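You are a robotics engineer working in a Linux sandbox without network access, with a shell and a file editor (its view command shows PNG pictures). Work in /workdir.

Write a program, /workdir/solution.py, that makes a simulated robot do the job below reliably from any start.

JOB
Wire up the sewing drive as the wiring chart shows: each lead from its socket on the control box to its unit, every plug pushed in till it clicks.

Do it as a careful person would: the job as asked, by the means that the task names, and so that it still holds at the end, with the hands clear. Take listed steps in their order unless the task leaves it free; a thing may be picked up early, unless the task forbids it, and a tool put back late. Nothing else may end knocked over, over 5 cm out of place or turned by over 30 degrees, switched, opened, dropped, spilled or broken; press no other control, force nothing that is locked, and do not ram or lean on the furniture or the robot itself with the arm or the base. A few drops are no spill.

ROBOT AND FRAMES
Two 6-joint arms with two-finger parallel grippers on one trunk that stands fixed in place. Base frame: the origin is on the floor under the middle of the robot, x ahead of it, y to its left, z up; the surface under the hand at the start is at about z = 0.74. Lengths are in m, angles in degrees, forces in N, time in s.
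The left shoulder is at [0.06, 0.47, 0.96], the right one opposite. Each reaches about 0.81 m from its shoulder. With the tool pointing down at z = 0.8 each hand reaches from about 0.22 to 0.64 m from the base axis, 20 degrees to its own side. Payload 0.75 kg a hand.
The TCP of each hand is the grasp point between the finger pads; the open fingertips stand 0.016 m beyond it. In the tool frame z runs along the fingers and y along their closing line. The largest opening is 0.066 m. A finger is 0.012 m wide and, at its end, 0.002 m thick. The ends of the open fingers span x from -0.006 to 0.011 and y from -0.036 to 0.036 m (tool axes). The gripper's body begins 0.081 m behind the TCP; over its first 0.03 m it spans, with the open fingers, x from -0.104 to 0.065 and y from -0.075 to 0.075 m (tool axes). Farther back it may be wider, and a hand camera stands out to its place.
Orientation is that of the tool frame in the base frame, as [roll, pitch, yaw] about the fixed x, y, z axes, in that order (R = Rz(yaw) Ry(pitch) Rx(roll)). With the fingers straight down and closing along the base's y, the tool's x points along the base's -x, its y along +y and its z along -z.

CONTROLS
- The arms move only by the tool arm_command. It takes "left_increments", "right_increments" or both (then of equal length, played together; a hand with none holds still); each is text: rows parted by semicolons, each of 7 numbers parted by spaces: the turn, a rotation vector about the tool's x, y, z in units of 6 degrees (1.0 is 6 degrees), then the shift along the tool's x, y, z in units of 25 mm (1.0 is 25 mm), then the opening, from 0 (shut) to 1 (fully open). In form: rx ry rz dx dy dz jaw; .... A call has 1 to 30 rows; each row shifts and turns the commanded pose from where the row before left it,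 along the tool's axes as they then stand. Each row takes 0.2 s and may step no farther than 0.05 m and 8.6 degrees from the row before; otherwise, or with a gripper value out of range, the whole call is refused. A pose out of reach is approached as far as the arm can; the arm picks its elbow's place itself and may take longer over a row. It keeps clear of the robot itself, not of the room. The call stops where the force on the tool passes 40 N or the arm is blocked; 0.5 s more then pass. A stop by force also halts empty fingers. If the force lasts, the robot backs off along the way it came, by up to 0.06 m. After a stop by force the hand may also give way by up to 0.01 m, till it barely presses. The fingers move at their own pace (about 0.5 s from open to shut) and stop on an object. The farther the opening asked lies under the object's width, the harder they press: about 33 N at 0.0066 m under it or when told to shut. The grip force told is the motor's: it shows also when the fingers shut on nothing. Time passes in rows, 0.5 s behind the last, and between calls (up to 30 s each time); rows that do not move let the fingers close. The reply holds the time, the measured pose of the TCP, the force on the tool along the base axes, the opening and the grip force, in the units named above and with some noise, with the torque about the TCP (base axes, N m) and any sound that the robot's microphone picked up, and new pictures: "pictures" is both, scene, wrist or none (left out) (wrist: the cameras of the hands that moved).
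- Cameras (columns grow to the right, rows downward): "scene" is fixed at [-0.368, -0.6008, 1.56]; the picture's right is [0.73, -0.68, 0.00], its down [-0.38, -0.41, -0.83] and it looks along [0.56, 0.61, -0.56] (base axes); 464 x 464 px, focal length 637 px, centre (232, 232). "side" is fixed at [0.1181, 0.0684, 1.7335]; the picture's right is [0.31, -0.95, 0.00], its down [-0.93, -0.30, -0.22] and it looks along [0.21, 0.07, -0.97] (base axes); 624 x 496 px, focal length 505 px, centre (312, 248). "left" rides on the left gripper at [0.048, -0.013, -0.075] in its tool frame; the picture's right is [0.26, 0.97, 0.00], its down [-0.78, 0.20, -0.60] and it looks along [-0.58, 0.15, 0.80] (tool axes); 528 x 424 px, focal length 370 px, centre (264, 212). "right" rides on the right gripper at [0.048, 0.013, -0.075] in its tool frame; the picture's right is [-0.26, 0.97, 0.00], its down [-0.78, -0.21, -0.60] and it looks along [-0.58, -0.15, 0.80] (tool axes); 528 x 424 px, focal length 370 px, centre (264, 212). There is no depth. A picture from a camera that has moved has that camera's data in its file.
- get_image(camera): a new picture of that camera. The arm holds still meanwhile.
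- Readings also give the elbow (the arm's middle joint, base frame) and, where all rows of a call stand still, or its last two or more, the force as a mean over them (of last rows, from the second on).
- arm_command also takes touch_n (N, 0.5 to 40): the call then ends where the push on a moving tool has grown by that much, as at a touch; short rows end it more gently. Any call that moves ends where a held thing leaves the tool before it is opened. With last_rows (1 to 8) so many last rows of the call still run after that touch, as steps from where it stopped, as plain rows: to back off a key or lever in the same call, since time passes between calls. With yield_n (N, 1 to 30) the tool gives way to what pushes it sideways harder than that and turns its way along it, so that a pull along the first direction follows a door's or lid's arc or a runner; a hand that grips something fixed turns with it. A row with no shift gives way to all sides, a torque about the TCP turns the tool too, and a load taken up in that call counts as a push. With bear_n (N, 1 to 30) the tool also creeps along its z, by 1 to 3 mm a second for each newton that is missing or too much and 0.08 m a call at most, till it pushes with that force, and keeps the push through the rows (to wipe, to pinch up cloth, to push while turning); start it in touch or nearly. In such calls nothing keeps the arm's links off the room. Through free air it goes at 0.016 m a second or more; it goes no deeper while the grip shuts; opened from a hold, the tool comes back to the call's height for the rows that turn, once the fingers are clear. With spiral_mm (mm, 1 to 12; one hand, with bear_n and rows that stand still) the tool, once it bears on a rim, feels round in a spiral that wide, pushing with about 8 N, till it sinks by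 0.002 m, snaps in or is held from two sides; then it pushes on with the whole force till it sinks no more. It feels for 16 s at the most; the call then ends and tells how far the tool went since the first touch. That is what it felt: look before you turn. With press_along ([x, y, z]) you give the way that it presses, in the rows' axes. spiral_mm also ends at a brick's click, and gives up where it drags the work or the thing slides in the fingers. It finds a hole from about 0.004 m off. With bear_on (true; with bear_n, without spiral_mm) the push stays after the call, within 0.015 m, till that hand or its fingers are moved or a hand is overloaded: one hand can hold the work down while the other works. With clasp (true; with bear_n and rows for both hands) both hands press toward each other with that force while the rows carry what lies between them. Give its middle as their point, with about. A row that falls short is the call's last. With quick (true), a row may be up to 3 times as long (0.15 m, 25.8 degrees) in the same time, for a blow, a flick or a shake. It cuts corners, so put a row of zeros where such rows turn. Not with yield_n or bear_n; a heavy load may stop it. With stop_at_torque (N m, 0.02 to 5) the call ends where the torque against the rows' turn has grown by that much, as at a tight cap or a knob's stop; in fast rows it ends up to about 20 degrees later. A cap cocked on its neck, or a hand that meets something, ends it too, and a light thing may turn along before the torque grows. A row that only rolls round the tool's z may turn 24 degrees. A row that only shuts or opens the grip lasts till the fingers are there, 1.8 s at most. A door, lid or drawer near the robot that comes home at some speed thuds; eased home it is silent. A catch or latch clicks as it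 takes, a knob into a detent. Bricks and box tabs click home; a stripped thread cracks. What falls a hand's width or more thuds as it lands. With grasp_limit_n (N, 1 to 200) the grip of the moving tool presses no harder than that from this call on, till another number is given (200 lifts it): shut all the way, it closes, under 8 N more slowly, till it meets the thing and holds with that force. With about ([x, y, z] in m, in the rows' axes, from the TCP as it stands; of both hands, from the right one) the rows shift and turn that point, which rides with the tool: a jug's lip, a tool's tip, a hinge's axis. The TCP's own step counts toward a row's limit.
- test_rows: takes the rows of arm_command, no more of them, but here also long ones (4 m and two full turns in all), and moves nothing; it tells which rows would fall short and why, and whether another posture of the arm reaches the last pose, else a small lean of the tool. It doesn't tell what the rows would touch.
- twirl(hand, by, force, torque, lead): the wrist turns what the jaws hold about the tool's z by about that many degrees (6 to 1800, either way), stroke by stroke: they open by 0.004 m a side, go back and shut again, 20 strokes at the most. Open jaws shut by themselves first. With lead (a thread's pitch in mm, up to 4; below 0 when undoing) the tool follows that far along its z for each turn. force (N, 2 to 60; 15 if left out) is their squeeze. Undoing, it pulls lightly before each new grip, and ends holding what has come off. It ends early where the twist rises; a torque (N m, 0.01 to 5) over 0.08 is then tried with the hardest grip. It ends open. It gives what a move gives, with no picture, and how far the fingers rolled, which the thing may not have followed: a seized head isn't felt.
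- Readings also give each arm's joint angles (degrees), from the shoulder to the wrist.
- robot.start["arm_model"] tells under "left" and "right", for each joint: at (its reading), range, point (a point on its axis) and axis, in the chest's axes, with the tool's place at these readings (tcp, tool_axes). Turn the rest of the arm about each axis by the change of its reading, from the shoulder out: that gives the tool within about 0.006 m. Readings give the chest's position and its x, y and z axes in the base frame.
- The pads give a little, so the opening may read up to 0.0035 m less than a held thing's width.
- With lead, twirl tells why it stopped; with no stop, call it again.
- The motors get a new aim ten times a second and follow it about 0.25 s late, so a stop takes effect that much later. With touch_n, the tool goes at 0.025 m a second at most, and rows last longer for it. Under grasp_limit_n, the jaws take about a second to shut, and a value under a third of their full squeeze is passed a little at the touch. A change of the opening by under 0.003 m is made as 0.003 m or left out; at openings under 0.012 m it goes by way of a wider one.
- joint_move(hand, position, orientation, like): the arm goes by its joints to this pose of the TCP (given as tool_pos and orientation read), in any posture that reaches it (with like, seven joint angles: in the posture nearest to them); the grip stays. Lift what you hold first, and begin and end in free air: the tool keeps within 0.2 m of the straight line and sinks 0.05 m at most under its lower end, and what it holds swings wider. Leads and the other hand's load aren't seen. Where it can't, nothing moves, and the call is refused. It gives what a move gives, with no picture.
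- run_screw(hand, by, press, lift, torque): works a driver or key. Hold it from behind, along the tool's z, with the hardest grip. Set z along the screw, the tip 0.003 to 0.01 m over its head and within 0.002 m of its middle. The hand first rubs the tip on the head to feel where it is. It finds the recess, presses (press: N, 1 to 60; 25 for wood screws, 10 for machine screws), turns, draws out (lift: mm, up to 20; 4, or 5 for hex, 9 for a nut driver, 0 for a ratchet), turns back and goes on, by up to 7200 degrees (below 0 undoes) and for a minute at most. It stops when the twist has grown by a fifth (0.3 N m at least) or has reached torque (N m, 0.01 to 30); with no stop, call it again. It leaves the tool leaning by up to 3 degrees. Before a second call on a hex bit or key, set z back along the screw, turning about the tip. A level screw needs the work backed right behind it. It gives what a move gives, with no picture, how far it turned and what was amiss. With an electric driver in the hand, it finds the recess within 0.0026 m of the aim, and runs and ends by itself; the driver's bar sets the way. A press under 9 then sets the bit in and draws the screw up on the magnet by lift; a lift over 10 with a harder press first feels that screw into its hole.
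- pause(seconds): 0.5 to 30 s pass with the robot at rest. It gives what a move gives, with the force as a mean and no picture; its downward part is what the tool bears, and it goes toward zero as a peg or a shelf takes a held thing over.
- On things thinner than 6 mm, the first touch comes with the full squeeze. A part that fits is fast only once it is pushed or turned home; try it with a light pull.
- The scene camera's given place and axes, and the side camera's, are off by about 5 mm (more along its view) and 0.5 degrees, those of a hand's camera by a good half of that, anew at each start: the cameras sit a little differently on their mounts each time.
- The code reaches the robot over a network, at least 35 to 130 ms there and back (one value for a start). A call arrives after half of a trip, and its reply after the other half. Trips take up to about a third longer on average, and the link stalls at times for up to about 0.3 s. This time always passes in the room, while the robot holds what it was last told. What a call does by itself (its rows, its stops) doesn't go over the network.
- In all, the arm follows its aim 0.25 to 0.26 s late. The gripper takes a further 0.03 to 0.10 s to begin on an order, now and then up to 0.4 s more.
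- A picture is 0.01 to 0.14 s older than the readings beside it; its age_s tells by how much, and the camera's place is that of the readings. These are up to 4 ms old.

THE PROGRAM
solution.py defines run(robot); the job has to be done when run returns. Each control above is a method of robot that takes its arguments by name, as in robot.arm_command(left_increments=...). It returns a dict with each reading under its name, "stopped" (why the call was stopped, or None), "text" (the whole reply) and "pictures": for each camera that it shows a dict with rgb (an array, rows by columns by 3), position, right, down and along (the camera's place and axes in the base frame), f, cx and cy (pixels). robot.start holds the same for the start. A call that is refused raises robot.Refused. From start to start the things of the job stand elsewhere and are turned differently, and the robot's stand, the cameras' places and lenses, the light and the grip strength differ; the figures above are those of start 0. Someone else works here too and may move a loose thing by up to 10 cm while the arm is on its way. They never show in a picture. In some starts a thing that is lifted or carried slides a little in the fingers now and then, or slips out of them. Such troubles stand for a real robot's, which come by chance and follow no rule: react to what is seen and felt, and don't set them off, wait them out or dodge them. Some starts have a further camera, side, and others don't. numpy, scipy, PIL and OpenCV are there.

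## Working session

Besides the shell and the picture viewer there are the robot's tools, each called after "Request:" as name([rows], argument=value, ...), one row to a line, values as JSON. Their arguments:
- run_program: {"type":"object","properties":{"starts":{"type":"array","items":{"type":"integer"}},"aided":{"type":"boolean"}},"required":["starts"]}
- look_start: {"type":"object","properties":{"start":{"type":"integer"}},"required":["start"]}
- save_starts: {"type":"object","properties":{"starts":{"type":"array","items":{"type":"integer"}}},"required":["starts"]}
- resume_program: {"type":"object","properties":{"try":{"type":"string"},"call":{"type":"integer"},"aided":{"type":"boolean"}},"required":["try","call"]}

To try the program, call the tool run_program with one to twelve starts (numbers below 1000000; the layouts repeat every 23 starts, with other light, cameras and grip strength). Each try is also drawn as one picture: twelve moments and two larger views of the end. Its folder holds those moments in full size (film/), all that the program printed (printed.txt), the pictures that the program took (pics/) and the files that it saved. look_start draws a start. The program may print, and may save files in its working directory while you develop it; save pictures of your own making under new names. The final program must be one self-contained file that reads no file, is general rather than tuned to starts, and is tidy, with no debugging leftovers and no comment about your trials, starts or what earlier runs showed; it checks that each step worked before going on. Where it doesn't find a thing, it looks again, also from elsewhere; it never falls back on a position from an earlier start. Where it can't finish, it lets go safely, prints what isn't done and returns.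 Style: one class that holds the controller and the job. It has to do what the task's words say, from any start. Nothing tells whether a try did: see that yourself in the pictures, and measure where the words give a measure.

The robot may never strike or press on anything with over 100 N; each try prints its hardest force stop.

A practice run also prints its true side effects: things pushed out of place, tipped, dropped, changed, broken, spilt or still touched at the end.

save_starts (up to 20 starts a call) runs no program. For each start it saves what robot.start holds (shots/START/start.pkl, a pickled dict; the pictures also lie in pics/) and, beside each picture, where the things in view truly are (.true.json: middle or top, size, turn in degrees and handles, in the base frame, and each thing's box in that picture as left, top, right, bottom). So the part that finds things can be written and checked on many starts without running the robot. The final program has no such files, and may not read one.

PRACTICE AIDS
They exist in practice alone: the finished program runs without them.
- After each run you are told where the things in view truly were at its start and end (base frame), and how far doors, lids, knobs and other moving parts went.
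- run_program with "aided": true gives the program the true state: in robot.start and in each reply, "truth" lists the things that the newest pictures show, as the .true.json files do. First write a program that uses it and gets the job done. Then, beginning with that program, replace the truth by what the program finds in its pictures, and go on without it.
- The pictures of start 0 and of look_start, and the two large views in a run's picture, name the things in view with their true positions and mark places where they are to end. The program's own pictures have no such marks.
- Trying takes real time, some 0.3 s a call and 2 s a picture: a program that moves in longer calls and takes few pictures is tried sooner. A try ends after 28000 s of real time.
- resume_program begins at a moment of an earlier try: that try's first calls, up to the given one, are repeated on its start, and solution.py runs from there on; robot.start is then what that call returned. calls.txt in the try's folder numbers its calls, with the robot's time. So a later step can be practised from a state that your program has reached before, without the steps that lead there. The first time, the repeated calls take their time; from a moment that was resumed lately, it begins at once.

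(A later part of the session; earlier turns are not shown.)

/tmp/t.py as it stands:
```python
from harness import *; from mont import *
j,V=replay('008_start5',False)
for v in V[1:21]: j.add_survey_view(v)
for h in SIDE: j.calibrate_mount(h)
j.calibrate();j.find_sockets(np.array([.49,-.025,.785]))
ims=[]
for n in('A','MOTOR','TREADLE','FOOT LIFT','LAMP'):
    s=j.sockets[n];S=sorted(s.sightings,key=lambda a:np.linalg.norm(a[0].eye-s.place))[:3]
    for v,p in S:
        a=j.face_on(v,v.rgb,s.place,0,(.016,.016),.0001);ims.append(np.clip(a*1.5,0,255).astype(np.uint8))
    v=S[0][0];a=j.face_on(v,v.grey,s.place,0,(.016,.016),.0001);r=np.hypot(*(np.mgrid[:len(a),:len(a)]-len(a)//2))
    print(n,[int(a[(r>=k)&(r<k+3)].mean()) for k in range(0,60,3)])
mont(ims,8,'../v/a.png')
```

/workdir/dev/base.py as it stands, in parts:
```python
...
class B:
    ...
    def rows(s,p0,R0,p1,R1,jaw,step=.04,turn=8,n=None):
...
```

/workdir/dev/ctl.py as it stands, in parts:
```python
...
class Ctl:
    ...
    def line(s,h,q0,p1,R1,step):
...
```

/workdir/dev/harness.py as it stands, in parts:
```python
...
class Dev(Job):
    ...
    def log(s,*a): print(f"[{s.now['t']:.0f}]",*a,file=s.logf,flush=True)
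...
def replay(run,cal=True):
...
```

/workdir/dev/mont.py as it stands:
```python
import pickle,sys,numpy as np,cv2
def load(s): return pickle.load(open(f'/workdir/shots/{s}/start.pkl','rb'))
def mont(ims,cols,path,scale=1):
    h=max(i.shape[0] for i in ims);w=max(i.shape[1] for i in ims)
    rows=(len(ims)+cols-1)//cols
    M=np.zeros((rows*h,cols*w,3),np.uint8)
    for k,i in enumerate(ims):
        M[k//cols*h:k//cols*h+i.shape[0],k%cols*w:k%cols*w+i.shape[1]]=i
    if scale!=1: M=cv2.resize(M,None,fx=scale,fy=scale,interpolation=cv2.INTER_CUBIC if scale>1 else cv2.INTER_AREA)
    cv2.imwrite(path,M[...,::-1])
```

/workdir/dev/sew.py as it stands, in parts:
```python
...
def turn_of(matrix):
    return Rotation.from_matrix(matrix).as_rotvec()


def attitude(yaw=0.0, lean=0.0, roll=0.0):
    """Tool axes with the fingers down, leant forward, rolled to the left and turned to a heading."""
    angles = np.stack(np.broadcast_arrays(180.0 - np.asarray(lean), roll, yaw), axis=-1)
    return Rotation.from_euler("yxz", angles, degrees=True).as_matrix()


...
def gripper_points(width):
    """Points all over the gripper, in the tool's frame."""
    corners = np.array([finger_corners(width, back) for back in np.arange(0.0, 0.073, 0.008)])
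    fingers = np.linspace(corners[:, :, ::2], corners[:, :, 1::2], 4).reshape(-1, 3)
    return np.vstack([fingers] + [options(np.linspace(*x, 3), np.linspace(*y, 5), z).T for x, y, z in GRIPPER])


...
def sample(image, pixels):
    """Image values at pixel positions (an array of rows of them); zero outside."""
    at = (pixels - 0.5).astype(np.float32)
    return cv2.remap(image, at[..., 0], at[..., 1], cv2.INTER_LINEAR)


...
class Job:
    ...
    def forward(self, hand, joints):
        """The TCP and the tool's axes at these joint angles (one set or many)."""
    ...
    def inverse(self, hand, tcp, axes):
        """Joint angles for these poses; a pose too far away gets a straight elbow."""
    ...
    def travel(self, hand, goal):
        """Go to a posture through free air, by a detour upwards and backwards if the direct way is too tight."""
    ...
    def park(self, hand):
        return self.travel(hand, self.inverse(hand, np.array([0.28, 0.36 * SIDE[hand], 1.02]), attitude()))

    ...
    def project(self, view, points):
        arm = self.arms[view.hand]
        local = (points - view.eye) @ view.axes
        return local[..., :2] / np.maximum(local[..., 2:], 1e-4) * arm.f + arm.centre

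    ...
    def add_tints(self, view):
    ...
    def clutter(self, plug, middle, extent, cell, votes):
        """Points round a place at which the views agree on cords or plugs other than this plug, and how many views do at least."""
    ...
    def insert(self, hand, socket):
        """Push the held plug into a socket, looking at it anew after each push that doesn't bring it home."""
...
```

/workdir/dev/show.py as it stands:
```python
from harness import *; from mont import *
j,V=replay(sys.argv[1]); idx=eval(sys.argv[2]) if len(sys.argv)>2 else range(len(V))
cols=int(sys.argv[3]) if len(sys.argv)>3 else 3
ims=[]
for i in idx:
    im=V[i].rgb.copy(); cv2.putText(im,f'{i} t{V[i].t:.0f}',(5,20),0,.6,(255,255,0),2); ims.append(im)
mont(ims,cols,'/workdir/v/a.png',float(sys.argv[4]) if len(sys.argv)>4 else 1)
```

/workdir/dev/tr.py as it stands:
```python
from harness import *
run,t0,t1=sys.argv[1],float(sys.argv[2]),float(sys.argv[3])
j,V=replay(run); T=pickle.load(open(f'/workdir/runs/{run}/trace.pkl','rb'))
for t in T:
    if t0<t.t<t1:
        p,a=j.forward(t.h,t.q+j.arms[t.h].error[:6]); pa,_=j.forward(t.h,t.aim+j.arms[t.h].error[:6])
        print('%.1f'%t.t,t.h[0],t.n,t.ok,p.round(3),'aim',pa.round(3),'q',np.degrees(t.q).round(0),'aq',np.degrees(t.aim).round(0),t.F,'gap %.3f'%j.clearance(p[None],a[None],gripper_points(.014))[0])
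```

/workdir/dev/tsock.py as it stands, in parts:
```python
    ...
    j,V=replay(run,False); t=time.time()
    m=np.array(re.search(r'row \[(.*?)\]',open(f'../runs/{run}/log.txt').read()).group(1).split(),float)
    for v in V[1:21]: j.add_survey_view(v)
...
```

View /workdir/v/a.png

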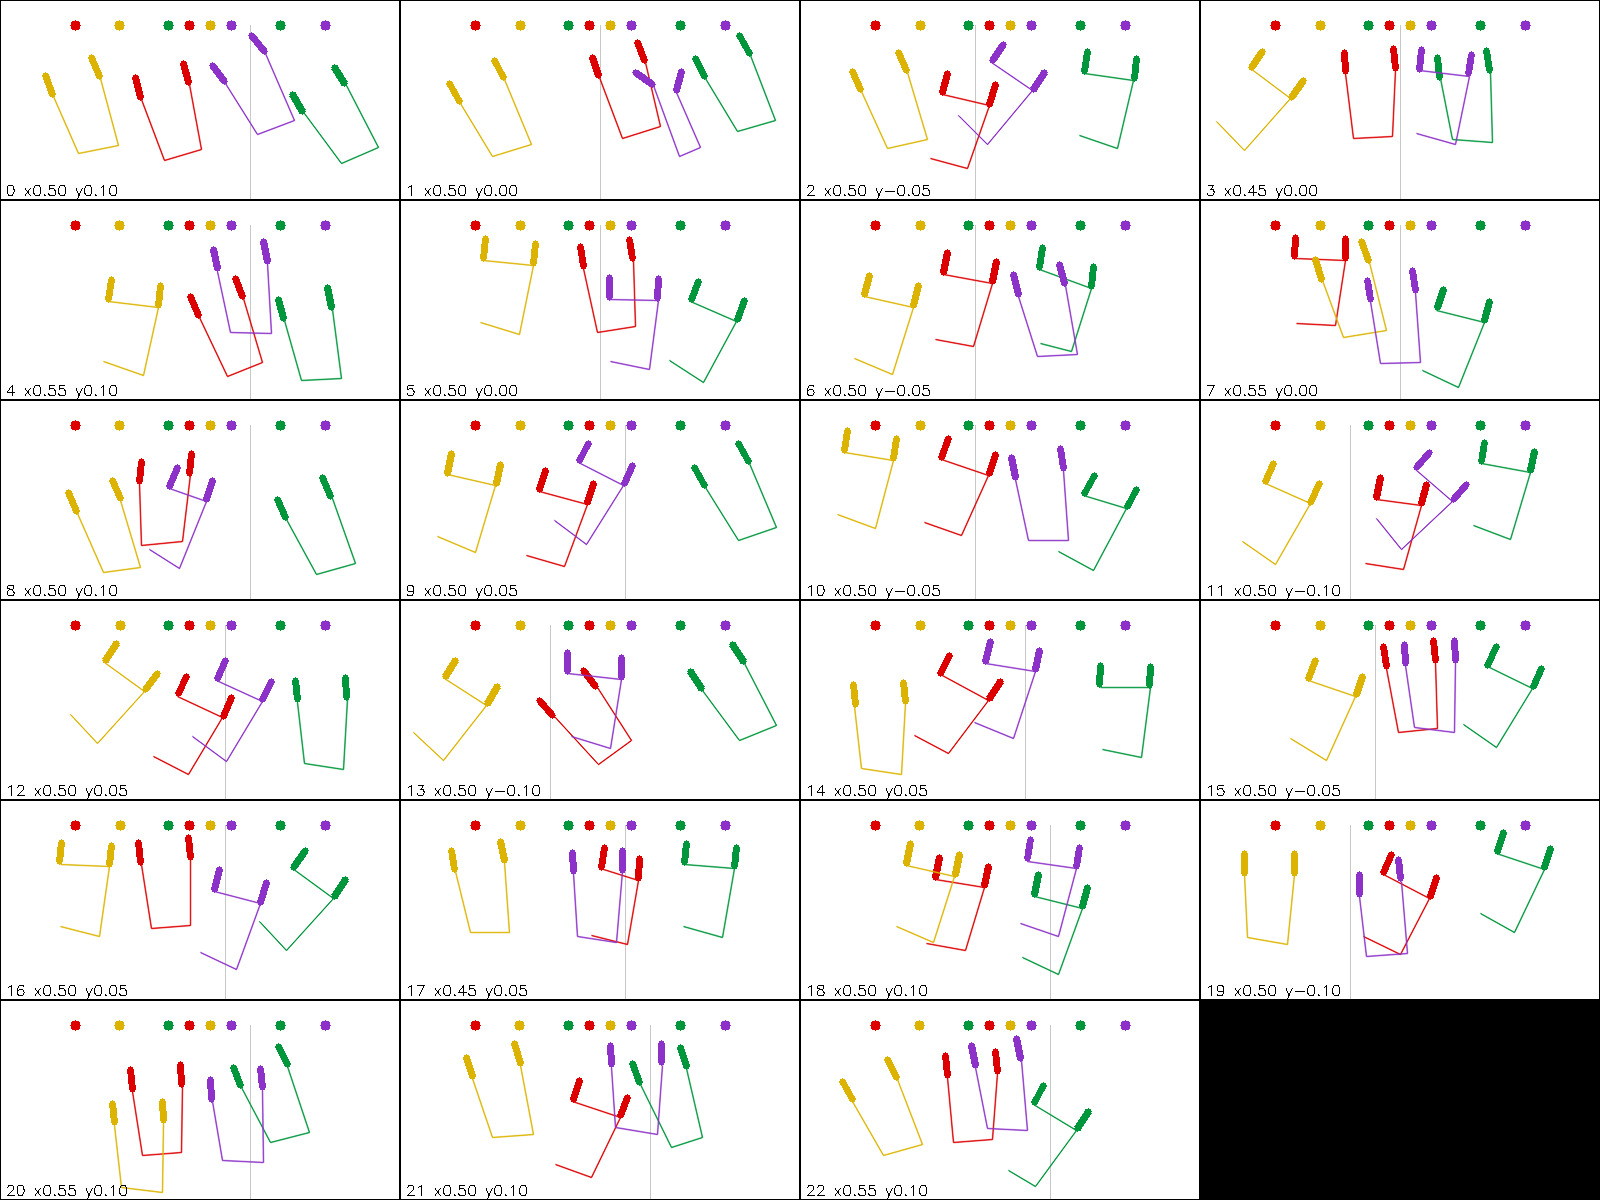

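```bash
cd /workdir/dev; python3 tr.py 025_start1 735 748 | cut -c1-200; echo;  python3 tr.py 025_start1 476 487 | cut -c1-200; echo; python3 tr.py 025_start4 328 340 | cut -c1-200; python3 show.py 025_start1 "[101,105,107,108,109,110,113,115,116,125,129,131]" 4 .75
```

```text
735.6 l 3 True [0.407 0.187 0.791] aim [0.408 0.182 0.803] q [-49.  36.  93.  28.  58. -96.] aq [-49.  35.  93.  27.  58. -96.] [-0.1  0.9 -4.4] gap 0.041
737.0 l 3 True [0.399 0.178 0.822] aim [0.4   0.173 0.834] q [-50.  33.  92.  26.  63. -96.] aq [-50.  31.  92.  26.  63. -95.] [ 0.4  1.1 -4.5] gap 0.069
739.3 l 3 True [0.385 0.137 0.82 ] aim [0.385 0.135 0.819] q [-54.  35.  89.  25.  61. -93.] aq [-54.  35.  90.  26.  61. -93.] [-4.5  6.   0.8] gap 0.076
741.5 l 3 True [0.371 0.102 0.817] aim [0.367 0.098 0.818] q [-58.  36.  87.  26.  59. -91.] aq [-59.  36.  88.  25.  59. -91.] [-3.4  7.5  0.5] gap 0.092
743.0 l 3 True [0.361 0.074 0.819] aim [0.342 0.059 0.818] q [-60.  37.  85.  25.  58. -88.] aq [-63.  37.  85.  24.  57. -87.] [ 1.1 10.7  0.6] gap 0.106
744.2 l 2 True [0.364 0.075 0.82 ] aim [0.362 0.072 0.823] q [-60.  37.  85.  26.  58. -88.] aq [-60.  36.  85.  25.  58. -88.] [ 1.8  2.1 -1.8] gap 0.105
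745.8 l 4 True [0.366 0.074 0.778] aim [0.362 0.076 0.775] q [-60.  42.  85.  28.  53. -91.] aq [-60.  42.  86.  28.  53. -91.] [-0.3  1.   2.4] gap 0.073
746.9 l 1 True [0.366 0.075 0.773] aim [0.362 0.074 0.771] q [-60.  42.  85.  28.  53. -91.] aq [-61.  43.  85.  28.  53. -91.] [-1.8  5.   1.7] gap 0.069
747.9 l 1 True [0.365 0.075 0.767] aim [0.36  0.074 0.763] q [-60.  43.  85.  28.  53. -91.] aq [-61.  44.  85.  28.  53. -91.] [-2.   6.4  3.2] gap 0.064

477.1 r 3 True [ 0.392 -0.162  0.792] aim [ 0.393 -0.156  0.804] q [ 47.  35.  92. -10.  54.  11.] aq [ 47.  34.  91. -10.  54.  11.] [-0.1 -0.1 -4.7] gap 0.036
478.3 r 3 True [ 0.386 -0.162  0.822] aim [ 0.388 -0.154  0.836] q [ 48.  32.  92. -10.  58.  11.] aq [48. 31. 90. -9. 59. 10.] [-0.3 -0.2 -4.9] gap 0.060
479.9 r 3 True [ 0.383 -0.125  0.82 ] aim [ 0.384 -0.12   0.82 ] q [50. 36. 84. -6. 61. 28.] aq [50. 36. 84. -6. 61. 28.] [-5.2 -7.1  0. ] gap 0.063
481.2 r 3 True [ 0.38  -0.088  0.82 ] aim [ 0.379 -0.083  0.819] q [52. 40. 77. -4. 63. 45.] aq [52. 40. 77. -4. 63. 45.] [-5.5 -7.9  0.4] gap 0.064
482.4 r 3 True [ 0.379 -0.058  0.815] aim [ 0.368 -0.046  0.815] q [53. 44. 70. -1. 66. 61.] aq [55. 44. 70. -0. 65. 62.] [ -4.1 -10.8   1. ] gap 0.055
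483.4 r 2 True [ 0.383 -0.047  0.812] aim [ 0.348 -0.015  0.815] q [53. 46. 66.  0. 67. 73.] aq [57. 46. 65.  3. 66. 74.] [  0.2 -17.7  -0.7] gap 0.046
484.8 r 4 True [ 0.387 -0.049  0.814] aim [ 0.384 -0.045  0.817] q [53. 47. 65. -0. 68. 73.] aq [53. 46. 66.  0. 67. 73.] [ 1.  -0.2 -1. ] gap 0.045
486.1 r 4 True [ 0.388 -0.051  0.777] aim [ 0.382 -0.049  0.771] q [53. 50. 66. -0. 64. 73.] aq [53. 51. 66.  0. 63. 73.] [2.9 0.3 3. ] gap 0.020
486.9 r 1 True [ 0.392 -0.051  0.77 ] aim [ 0.387 -0.044  0.767] q [52. 52. 64. -0. 64. 73.] aq [53. 52. 64.  0. 63. 73.] [-4.8 -8.7  3.2] gap 0.012

328.6 l 1 True [0.428 0.152 0.774] aim [0.431 0.152 0.773] q [-45.  37.  93.  14.  40. -19.] aq [-45.  37.  93.  13.  40. -18.] [-5.7  4.6  2.1] gap 0.048
329.6 l 1 True [0.43  0.153 0.764] aim [0.431 0.153 0.764] q [-45.  39.  92.  13.  40. -19.] aq [-44.  39.  92.  13.  40. -18.] [-6.2  5.   2.3] gap 0.037
330.4 l 1 True [0.429 0.154 0.761] aim [0.432 0.152 0.76 ] q [-45.  39.  92.  13.  40. -19.] aq [-44.  40.  92.  13.  40. -18.] [-6.8  4.8  2.4] gap 0.034
331.5 l 1 True [0.43  0.153 0.76 ] aim [0.432 0.152 0.76 ] q [-45.  39.  92.  13.  40. -19.] aq [-44.  40.  92.  13.  40. -18.] [-6.8  5.8  2.3] gap 0.033
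332.7 l 3 True [0.423 0.154 0.771] aim [0.406 0.151 0.768] q [-45.  36.  96.  15.  38. -23.] aq [-47.  36.  97.  14.  38. -22.] [14.8 -9.1 -2.1] gap 0.050
333.9 l 2 True [0.425 0.155 0.771] aim [0.425 0.153 0.775] q [-45.  36.  96.  15.  37. -23.] aq [-45.  36.  96.  15.  37. -23.] [ 1.3 -0.3 -1.7] gap 0.050
335.4 l 3 True [0.428 0.167 0.8  ] aim [0.42  0.172 0.801] q [-43.  32.  98.  12.  39. -35.] aq [-43.  31.  99.  11.  40. -35.] [ 14.1 -11.1  -7.1] gap 0.073
336.8 l 3 False [0.434 0.171 0.818] aim [0.402 0.191 0.818] q [-41.  29.  98.   9.  39. -42.] aq [-42.  26. 102.   7.  45. -46.] [ 7.  -4.9 -5.2] gap 0.083
338.2 l 4 True [0.431 0.172 0.779] aim [0.432 0.174 0.773] q [-42.  33.  99.  11.  33. -43.] aq [-41.  34. 100.  11.  33. -44.] [ 3.8 -3.1  3.3] gap 0.051
339.0 l 1 True [0.433 0.17  0.77 ] aim [0.44  0.167 0.77 ] q [-42.  35.  98.  11.  34. -44.] aq [-41.  36.  97.  11.  33. -44.] [-3.6  3.7  3.4] gap 0.041
339.9 l 1 True [0.434 0.169 0.766] aim [0.441 0.168 0.766] q [-42.  36.  98.  11.  33. -44.] aq [-41.  36.  97.  11.  33. -44.] [-3.1  3.   4.2] gap 0.038
```

View /workdir/v/a.png

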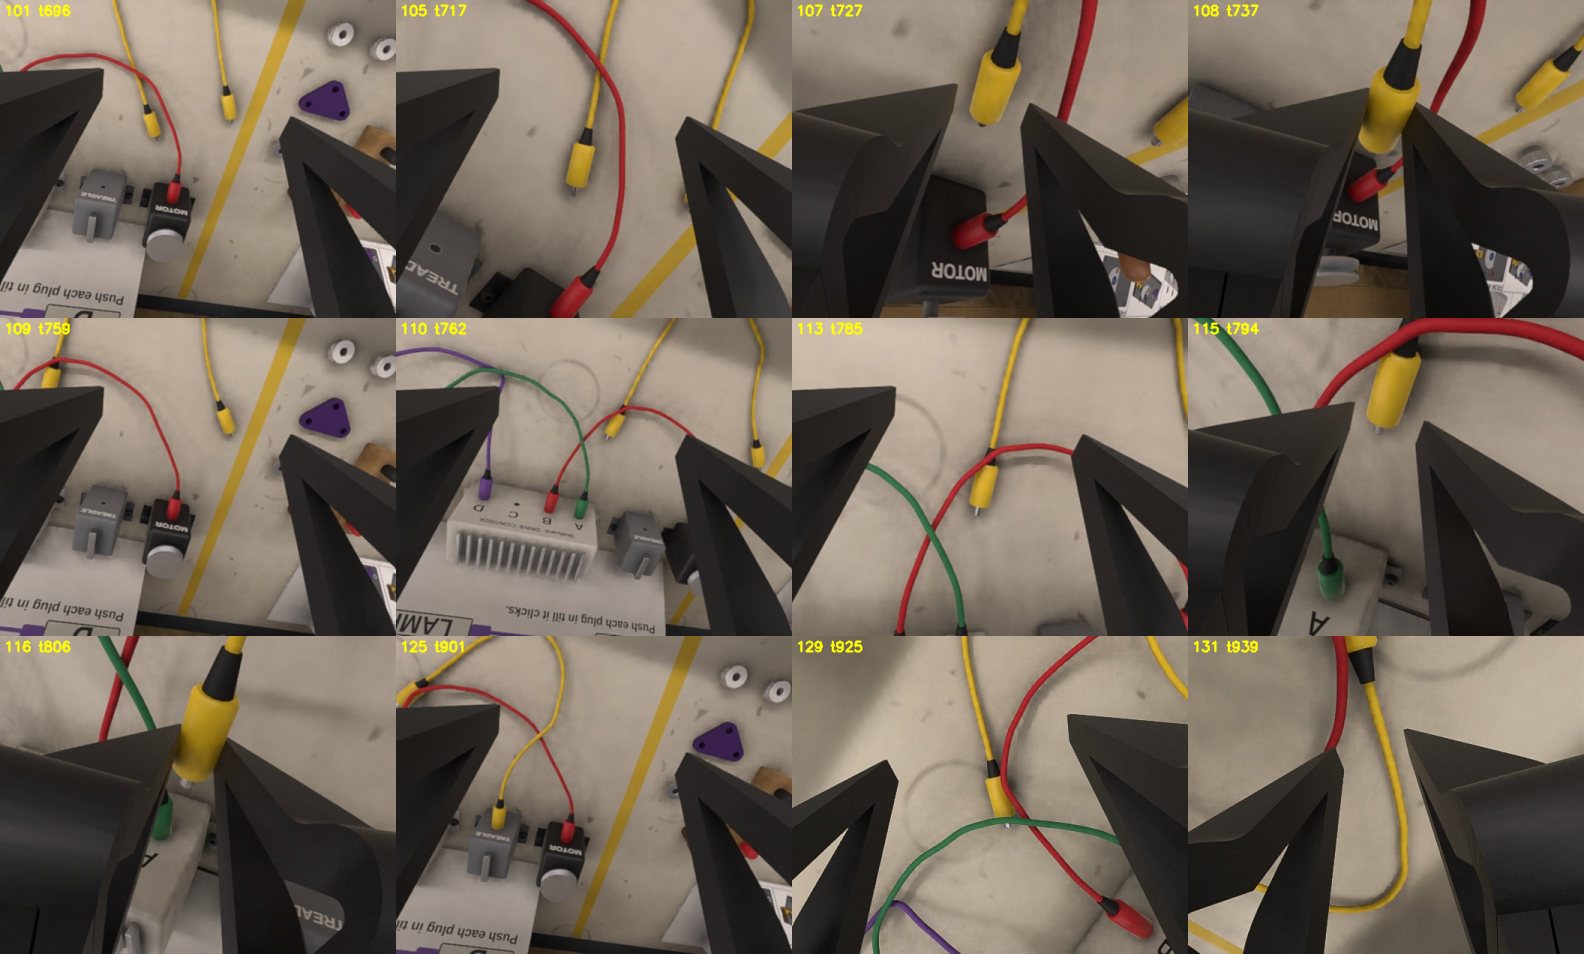

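```bash
cd /workdir/dev
cat t.py; cat > t2.py <<'E'
from harness import *; from mont import *
ims=[]
for run,idx in(('025_start1',[132,133,134,135]),('025_start4',None)):
    j,V=replay(run)
    if idx is None:
        n=int([l for l in open(f'../runs/{run}/log.txt') if ' scan ' in l][-1].split()[4]); idx=range(n-4,n)
    j.views=[V[i] for i in idx]
    for v in j.views: j.add_tints(v)
    p=NS(colour='yellow',centre=np.array([0,0,0.]),axis=np.array([1.,0,0]))
    P=j.clutter(p,np.array([.36,j.row[1]]),(.2,.35),.002,2)
    im=np.full((350*2,700*2,3),255,np.uint8)
    for q in P[np.argsort(P[:,2])]:
        h=(q[2]-.74)/.06; cv2.circle(im,(int((.35-(q[1]-j.row[1]))*2000),int((j.row[0]-q[0])*2000)),2,(int(255*h),int(255*(1-abs(2*h-1))),int(255*(1-h))),-1)
    for d in range(0,35,5): cv2.line(im,(0,d*20),(1400,d*20),(200,200,200),1)
    for k in j.sockets.values(): cv2.circle(im,(int((.35-k.along)*2000),3),5,(0,0,0),-1)
    ims.append(im[:500])
mont(ims,1,'/workdir/v/a.png',1)
E
python3 t2.py
```

```text
from harness import *; from mont import *
ims=[]
for run,a,col,sock,wired in (('024_start2',45,'yellow','C',['B','MOTOR','TREADLE']),('024_start2',75,'green','A',['B','MOTOR','TREADLE','D','LAMP','FOOT LIFT']),('024_start2',87,'green','A',['B','MOTOR','TREADLE','D','LAMP','FOOT LIFT']),('024_start4',61,'green','A',['C','TREADLE','D','LAMP','FOOT LIFT'])):
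    j,V=replay(run)
    for w in wired: j.sockets[w].wired=True
    j.views=V[a:a+5]
    for v in j.views: j.add_tints(v)
    v=j.views[-1]; p=[p for p in j.loose_plugs(v) if p.colour==col][0]; t=time.time()
    p.clutter=j.clutter(p,p.centre,(.09,.09),.0025,2); print(len(p.clutter),'%.2f'%(time.time()-t))
    im=v.rgb.copy()
    for q,P in zip(j.project(v,p.clutter),p.clutter): z=(P[2]-.74)/.06; cv2.circle(im,tuple(q.astype(int)),1,(int(255*z),0,int(255*(1-z))),-1)
    for h,s in ((j.hand_for(j.sockets[sock]),j.sockets[sock]),('left',None),('right',None)):
        t=time.time(); g=j.best_grasp(h,p,s); print(h,bool(s),g and (round(g.cost,2),g.lean,g.roll,g.along,g.width,round(g.yaw-heading_of(p.axis)),g.draw.round(3)),'%.2f'%(time.time()-t))
    ims.append(im); T=np.full((424,528,3),230,np.uint8)
    for P in p.clutter[np.argsort(p.clutter[:,2])]: z=(P[2]-.74)/.06; d=(P-p.centre)*2200; cv2.circle(T,(int(264+d[1]),int(212+d[0])),2,(int(255*z),0,int(255*(1-z))),-1)
    d=p.axis*2200*.026; cv2.arrowedLine(T,(int(264-d[1]),int(212-d[0])),(int(264+d[1]),int(212+d[0])),(0,150,0),3); ims.append(T)
mont(ims,4,'/workdir/v/a.png',.72)Traceback (most recent call last):
  File "/workdir/dev/t2.py", line 10, in <module>
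    P=j.clutter(p,np.array([.36,j.row[1]]),(.2,.35),.002,2)
  File "/workdir/dev/sew.py", line 825, in clutter
    seen = sample(telling | (view.free & foreign), pixels) > 0
           ~~~~~~^^^^^^^^^^^^^^^^^^^^^^^^^^^^^^^^^^^^^^^^^
  File "/workdir/dev/sew.py", line 174, in sample
    return cv2.remap(image, at[..., 0], at[..., 1], cv2.INTER_LINEAR)
           ~~~~~~~~~^^^^^^^^^^^^^^^^^^^^^^^^^^^^^^^^^^^^^^^^^^^^^^^^^
cv2.error: OpenCV(4.12.0) /io/opencv/modules/imgproc/src/imgwarp.cpp:1713: error: (-215:Assertion failed) dst.cols < SHRT_MAX && dst.rows < SHRT_MAX && src.cols < SHRT_MAX && src.rows < SHRT_MAX in function 'remap'
```

View /workdir/v/a.png

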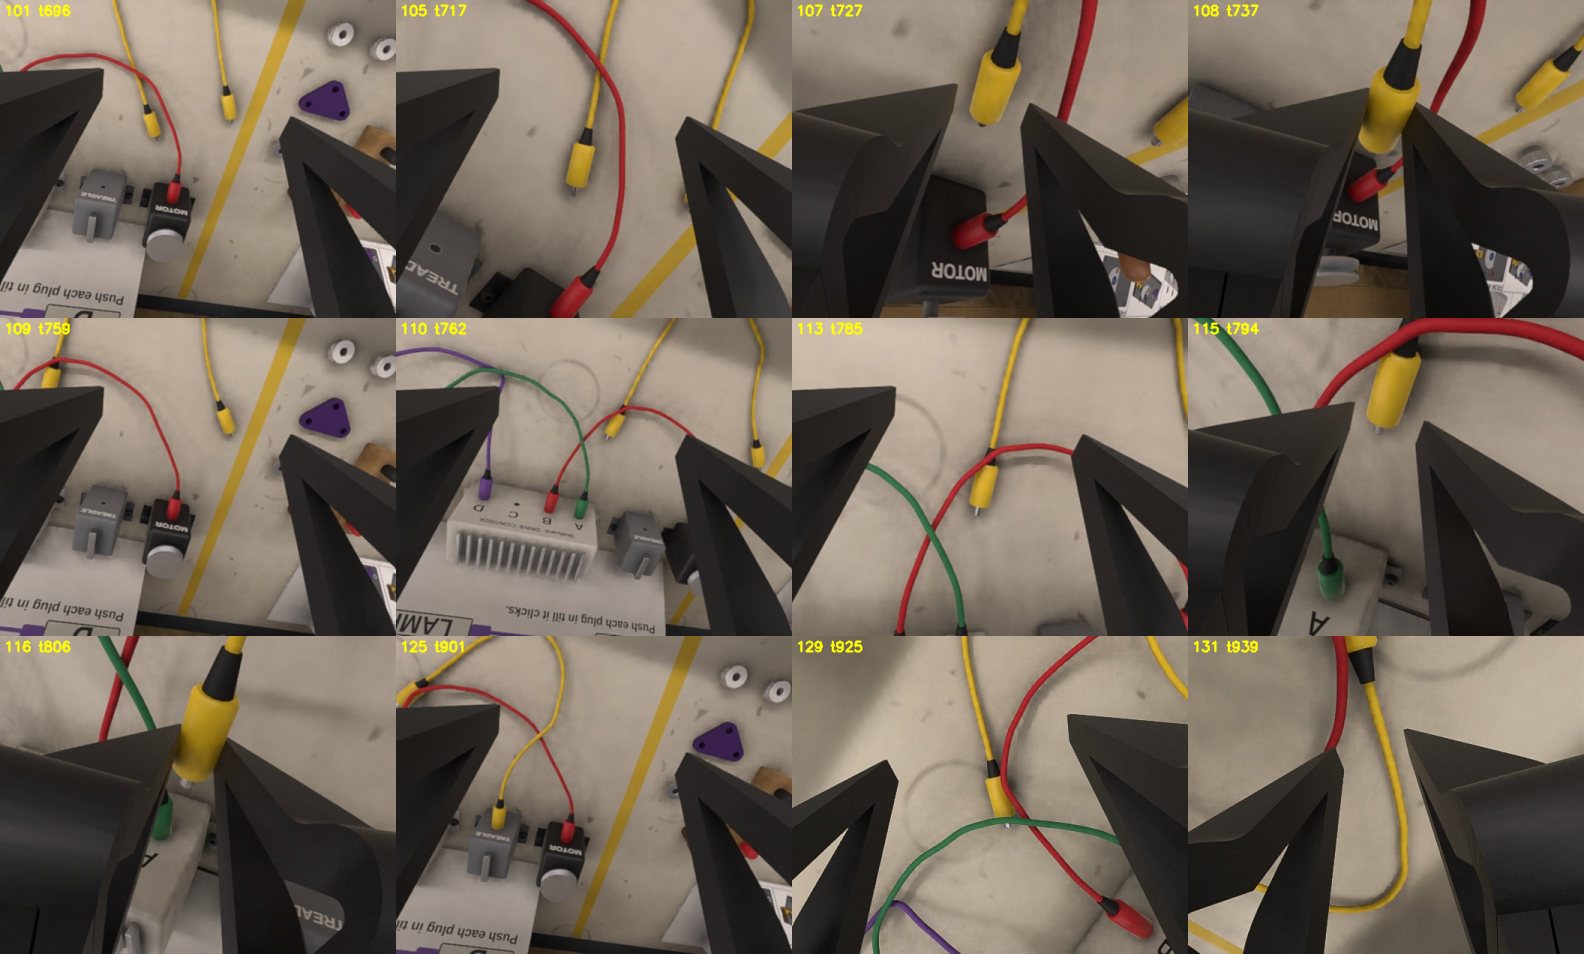

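```bash
cd /workdir/dev; python3 -c "
from mont import *
import cv2,glob
ims=[cv2.resize(cv2.imread(f)[...,::-1],(620,500)) for s in (3,17,4,0,19,20) for f in glob.glob(f'../shots/{s}/pics/000_side.png')][:3]
ims+=[cv2.resize(cv2.imread(f'../shots/{s}/pics/000_scene.png')[...,::-1],(620,500)) for s in (3,17,4)]
mont(ims,3,'/workdir/v/b.png',.85)"
```

```text
(no output)
```

View /workdir/v/b.png

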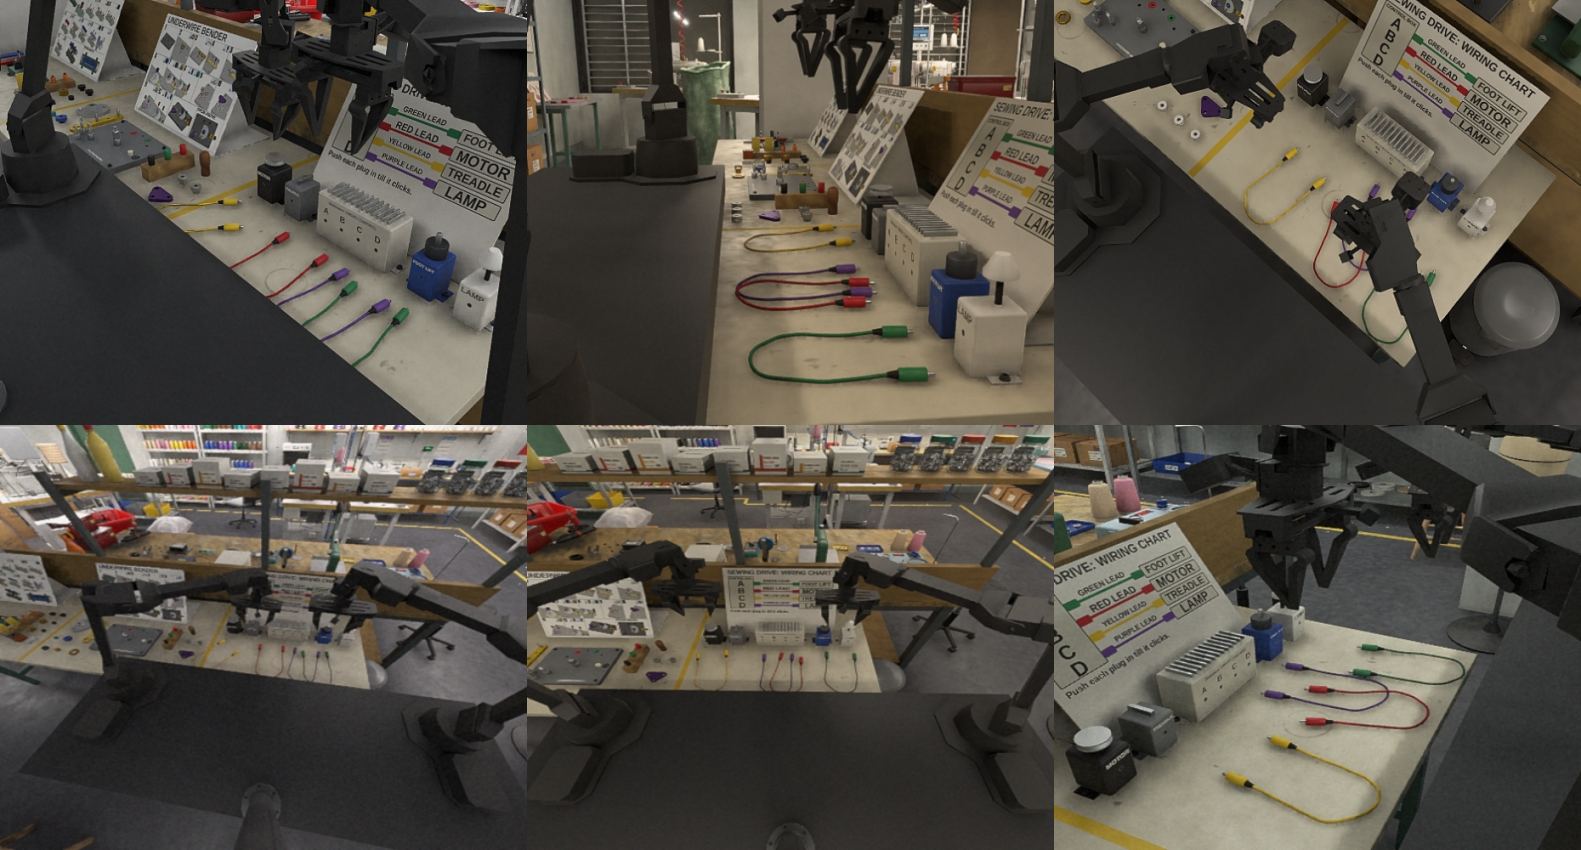

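```bash
cd /workdir/dev; sed -i 's/(.2,.35),.002,2/(.15,.33),.0025,2/' t2.py; python3 t2.py; cat > t3.py <<'E'
from harness import *; from mont import *
ims=[]
for run in ('025_start1','025_start4'):
    j,V=replay(run)
    X,Y=np.meshgrid(j.row[0]-np.arange(0,400)*.001,j.row[1]+.4-np.arange(800)*.001,indexing='ij'); P=np.dstack([X,Y,np.full(X.shape,.74)])
    A=[]
    for v in V:
        px=j.project(v,P); f=sample(v.free,px)>0; A.append(np.where(f[...,None],sample(v.rgb,px),np.nan).astype(np.float16))
    A=np.array(A); n=np.isfinite(A[...,0]).sum(0)
    im=np.zeros((400,800,3),np.uint8)
    for r in range(0,400,20): im[r:r+20]=np.nan_to_num(np.nanmedian(A[:,r:r+20].astype(np.float32),axis=0))
    for d in range(0,400,50): cv2.line(im,(0,d),(10,d),(255,0,0),1)
    ims.append(im)
mont(ims,2,'/workdir/v/b.png',1)
E
python3 t3.py 2>/dev/null
```

```text
(no output)
```

View /workdir/v/a.png

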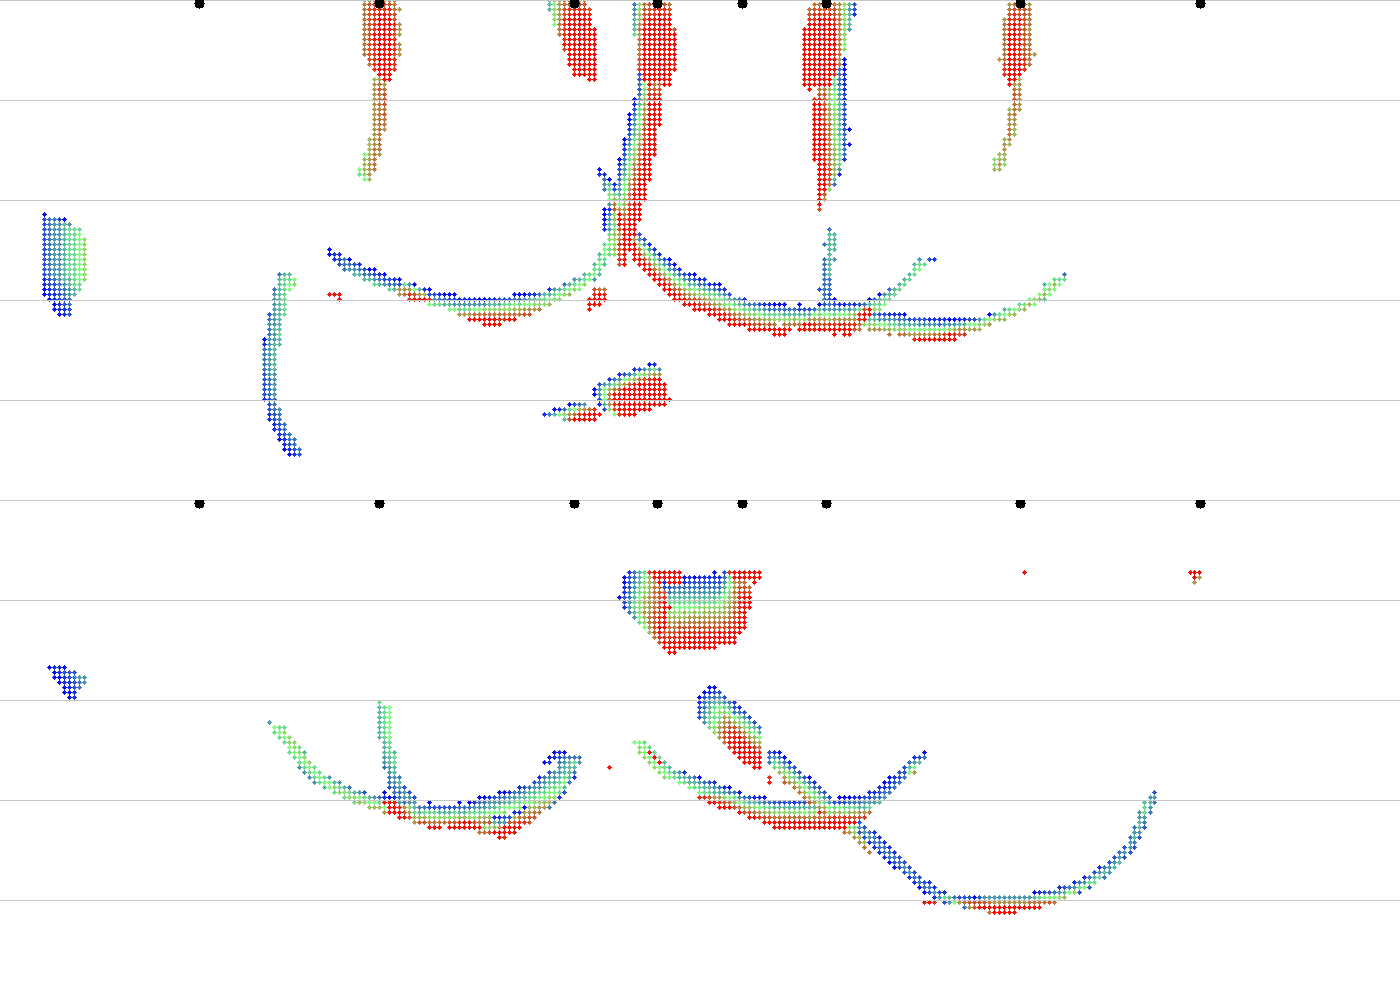

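View /workdir/v/b.png

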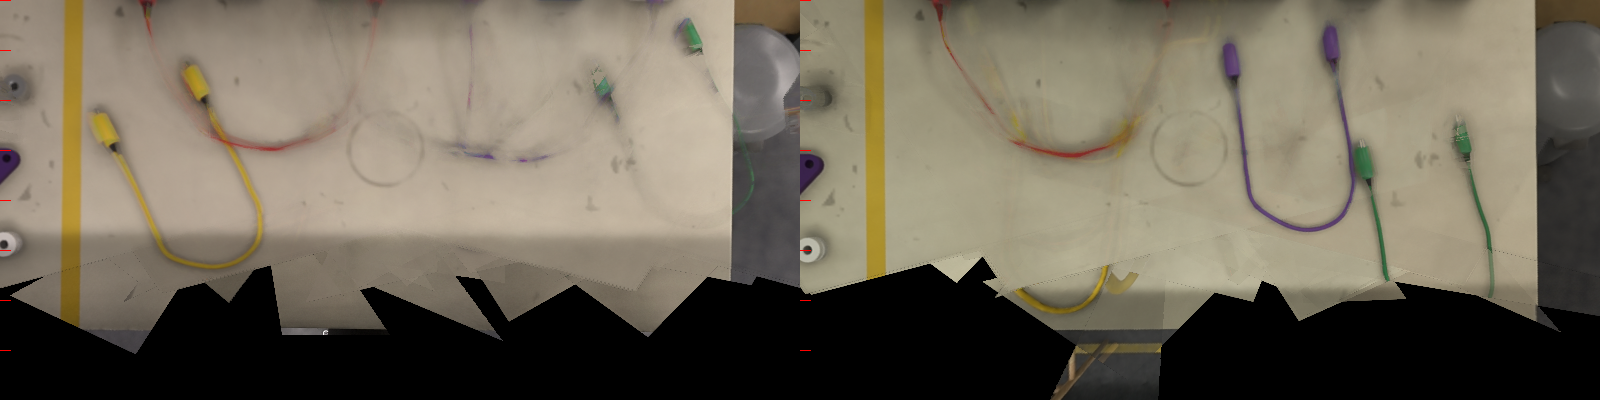

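```bash
cd /workdir/dev; cat > ../solution.py <<'E'
import sys,os
sys.path.insert(0,'/workdir/dev')
from harness import *
def run(robot):
    j=Dev(robot); out=[]
    j.park('right')
    h='left'
    j.travel(h,j.inverse(h,np.array([.38,.2,.93]),attitude(0,10)))
    for y in (.05,.25):
      for z in (.76,.82,.88):
        for yaw,lean in ((0,0),(0,20),(0,40),(0,-20),(45,20),(-45,20),(90,20),(-90,20),(-170,20)):
            p,a=j.forward(h,j.arms[h].aim); A=attitude(yaw,lean); rows=[]
            for g in [np.array([.38,y,z])]+[np.array([x,y,z]) for x in np.arange(.31,.14,-.01)]:
                rows.append(' '.join('%.4f'%v for v in (*np.degrees(turn_of(a.T@A))/6,*((g-p)@a/.025),.4))); p,a=g,A
            try: t=robot.test_rows(left_increments='; '.join(rows))['text']
            except robot.Refused as e: t='REF '+str(e)
            out.append((y,z,yaw,lean,t))
    pickle.dump(out,open('out.pkl','wb'))
E
```

```text
(no output)
```

Request:
run_program(starts=[3], aided=true)

```text
start 3: the program ran to its end; ended at 8 s after 56 calls; force stops 0; side effects: none; picture: runs/026_start3/film.png
truly, at the start (base frame, m): red lead middle [0.272, 0.054, 0.743]; red plug middle [0.376, 0.11, 0.747], turned -86.0 degrees; red plug middle [0.383, 0.011, 0.747], turned -86.0 degrees; yellow lead middle [0.264, 0.309, 0.743]; yellow plug middle [0.381, 0.286, 0.747], turned -126.0 degrees; yellow plug middle [0.322, 0.205, 0.747], turned -126.0 degrees; green lead middle [0.265, -0.141, 0.744]; green plug middle [0.365, -0.077, 0.747], turned -83.0 degrees; green plug middle [0.379, -0.176, 0.747], turned -82.0 degrees; purple lead middle [0.269, -0.08, 0.743]; purple plug middle [0.381, -0.041, 0.747], turned -96.0 degrees; purple plug middle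 [0.372, -0.14, 0.747], turned -96.0 degrees; wiring chart middle [0.622, -0.003, 0.873], turned -91.0 degrees; keeper nut middle [0.354, 0.377, 0.749], turned -90.0 degrees; keeper plate middle [0.275, 0.413, 0.744], turned -90.0 degrees; arm handle middle [0.419, 0.433, 0.771], turned -90.0 degrees
truly, at the end (base frame, m): red lead middle [0.272, 0.054, 0.743]; red plug middle [0.376, 0.11, 0.747], turned -86.0 degrees; red plug middle [0.383, 0.011, 0.747], turned -86.0 degrees; yellow lead middle [0.264, 0.309, 0.743]; yellow plug middle [0.381, 0.286, 0.747], turned -126.0 degrees; yellow plug middle [0.322, 0.205, 0.747], turned -126.0 degrees; green lead middle [0.265, -0.141, 0.744]; green plug middle [0.365, -0.077, 0.747], turned -83.0 degrees; green plug middle [0.379, -0.176, 0.747], turned -82.0 degrees; purple lead middle [0.269, -0.08, 0.743]; purple plug middle [0.381, -0.041, 0.747], turned -96.0 degrees; purple plug middle [0.372, -0.14, 0.747], turned -96.0 degrees; keeper nut middle [0.354, 0.377, 0.749], turned -90.0 degrees; arm handle middle [0.419, 0.433, 0.771], turned -90.0 degrees; keeper nut middle [0.354, 0.433, 0.749], turned -90.0 degrees; keeper plate middle [0.275, 0.413, 0.744], turned -90.0 degrees
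```

```bash
cd /workdir/dev; python3 -c "
import pickle
o=pickle.load(open('../runs/026_start3/out.pkl','rb'))
for r in o[:2]+o[28:30]: print(r[:4],r[4][:900])"
```

```text
(0.05, 0.76, 0, 0) left hand would fall short: row 11, 12, 13, 14, 15, 16, 17, 18 (row 11: the arm would meet the robot's body; short by 0.011 m and 0.0 degrees; no clear posture reaches the last pose from here)
(0.05, 0.76, 0, 20) left hand would fall short: row 7, 8, 9, 10, 11, 12, 13, 14, 15, 16, 17, 18 (row 7: the arm would meet the robot's body; short by 0.005 m and 0.0 degrees; no clear posture reaches the last pose from here)
(0.25, 0.76, 0, 20) left hand would fall short: row 7, 8, 9, 10, 11, 12, 13, 14, 15, 16, 17, 18 (row 7: the arm would meet the robot's body; short by 0.005 m and 0.0 degrees; no clear posture reaches the last pose from here)
(0.25, 0.76, 0, 40) left hand would fall short: row 6, 7, 8, 9, 10, 11, 12, 13, 14, 15, 16, 17, 18 (row 6: the arm would meet the robot's body; short by 0.009 m and 0.0 degrees; no clear posture reaches the last pose from here)
```

```bash
cd /workdir/dev; cat > t2.py <<'E'
import pickle,re
from sew import *
o=pickle.load(open('../runs/026_start3/out.pkl','rb')); D=[]
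for y,z,yaw,lean,t in o:
    m=re.search(r"\(row (\d+): ([^;]*); short by ([\d.]+)",t)
    if not m: print(y,z,yaw,lean,t[:80]); continue
    x=.31-.01*(int(m[1])-2)+float(m[3])
    if 'body' in m[2]: D.append((x,y,z,yaw,lean))
    if y>.1: print(y,z,yaw,lean,'%.3f'%x,m[2][:30])
P=gripper_points(.026)
def gaps(e,top,bot):
    g=[]
    for x,y,z,yaw,lean in D:
        Q=np.array([x,y,z])+P@attitude(yaw,lean).T
        g.append(np.linalg.norm(Q-np.clip(Q,[-1,-1,bot],[e,1,top]),axis=1).min())
    return np.array(g)
R=sorted((gaps(e,t,b).std(),e,t,b,gaps(e,t,b).mean()) for e in np.arange(.13,.2,.01) for t in np.arange(.8,.87,.01) for b in (.7,.78,.8))
print(np.round(R[:8],3)); print((gaps(*R[0][1:4])*1e3).round())
E
python3 t2.py
```

```text
0.05 0.88 0 0 every row is in reach
0.05 0.88 0 20 every row is in reach
0.05 0.88 0 40 every row is in reach
0.05 0.88 0 -20 every row is in reach
0.05 0.88 45 20 every row is in reach
0.05 0.88 -45 20 every row is in reach
0.05 0.88 90 20 every row is in reach
0.05 0.88 -90 20 every row is in reach
0.05 0.88 -170 20 every row is in reach
0.25 0.76 0 0 0.232 the arm would meet the robot's
0.25 0.76 0 20 0.265 the arm would meet the robot's
0.25 0.76 0 40 0.279 the arm would meet the robot's
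0.25 0.76 0 -20 0.186 the arm would meet the robot's
0.25 0.76 45 20 0.258 the arm would meet the robot's
0.25 0.76 -45 20 0.258 the arm would meet the robot's
0.25 0.76 90 20 0.251 the arm would meet the robot's
0.25 0.76 -90 20 0.251 the arm would meet the robot's
0.25 0.76 -170 20 0.195 the arm would meet the robot's
0.25 0.82 0 0 0.190 the arm would meet the robot's
0.25 0.82 0 20 0.196 the arm would meet the robot's
0.25 0.82 0 40 0.211 the arm would meet the robot's
0.25 0.82 0 -20 0.190 the arm would meet the robot's
0.25 0.82 45 20 0.225 the arm would meet the robot's
0.25 0.82 -45 20 0.225 the arm would meet the robot's
0.25 0.82 90 20 0.225 the arm would meet the robot's
0.25 0.82 -90 20 0.226 the arm would meet the robot's
0.25 0.82 -170 20 0.192 the arm would meet the robot's
0.25 0.88 0 0 every row is in reach
0.25 0.88 0 20 every row is in reach
0.25 0.88 0 40 every row is in reach
0.25 0.88 0 -20 every row is in reach
0.25 0.88 45 20 every row is in reach
0.25 0.88 -45 20 every row is in reach
0.25 0.88 90 20 every row is in reach
0.25 0.88 -90 20 every row is in reach
0.25 0.88 -170 20 every row is in reach
[[0.   0.19 0.86 0.7  0.  ]
 [0.   0.19 0.86 0.78 0.  ]
 [0.   0.19 0.86 0.8  0.  ]
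 [0.   0.2  0.83 0.7  0.  ]
 [0.   0.2  0.83 0.78 0.  ]
 [0.   0.2  0.83 0.8  0.  ]
 [0.   0.2  0.84 0.7  0.  ]
 [0.   0.2  0.84 0.78 0.  ]]
[0. 0. 0. 0. 0. 0. 0. 0. 0. 0. 0. 0. 0. 0. 0. 0. 0. 0. 0. 0. 0. 0. 0. 0.
 0. 0. 0. 0. 0. 0. 0. 0. 0. 0. 0. 0.]
```

```bash
cd /workdir/dev; sed -i 's/np.arange(.13,.2,.01)/np.arange(.14,.175,.005)/; s/np.arange(.8,.87,.01)/np.arange(.8,.85,.005)/; s/(.7,.78,.8)/(.7,.78,.79,.8,.81)/; /if y>.1/d; s/print(y,z,yaw,lean,t\[:80\]); //' t2.py; python3 t2.py
```

```text
[[0.005 0.17  0.845 0.8   0.005]
 [0.005 0.17  0.845 0.81  0.005]
 [0.005 0.17  0.845 0.7   0.005]
 [0.005 0.17  0.845 0.78  0.005]
 [0.005 0.17  0.845 0.79  0.005]
 [0.006 0.17  0.84  0.81  0.006]
 [0.006 0.17  0.84  0.8   0.006]
 [0.006 0.17  0.84  0.78  0.006]]
[ 0.  1.  1.  0.  0.  0.  6.  6.  7.  1.  0.  0.  6.  6.  6. 16. 17. 11.
  0.  1.  2.  0.  1.  1.  6.  6.  8.  2.  0.  0.  6.  6.  6. 17. 17. 12.]
```

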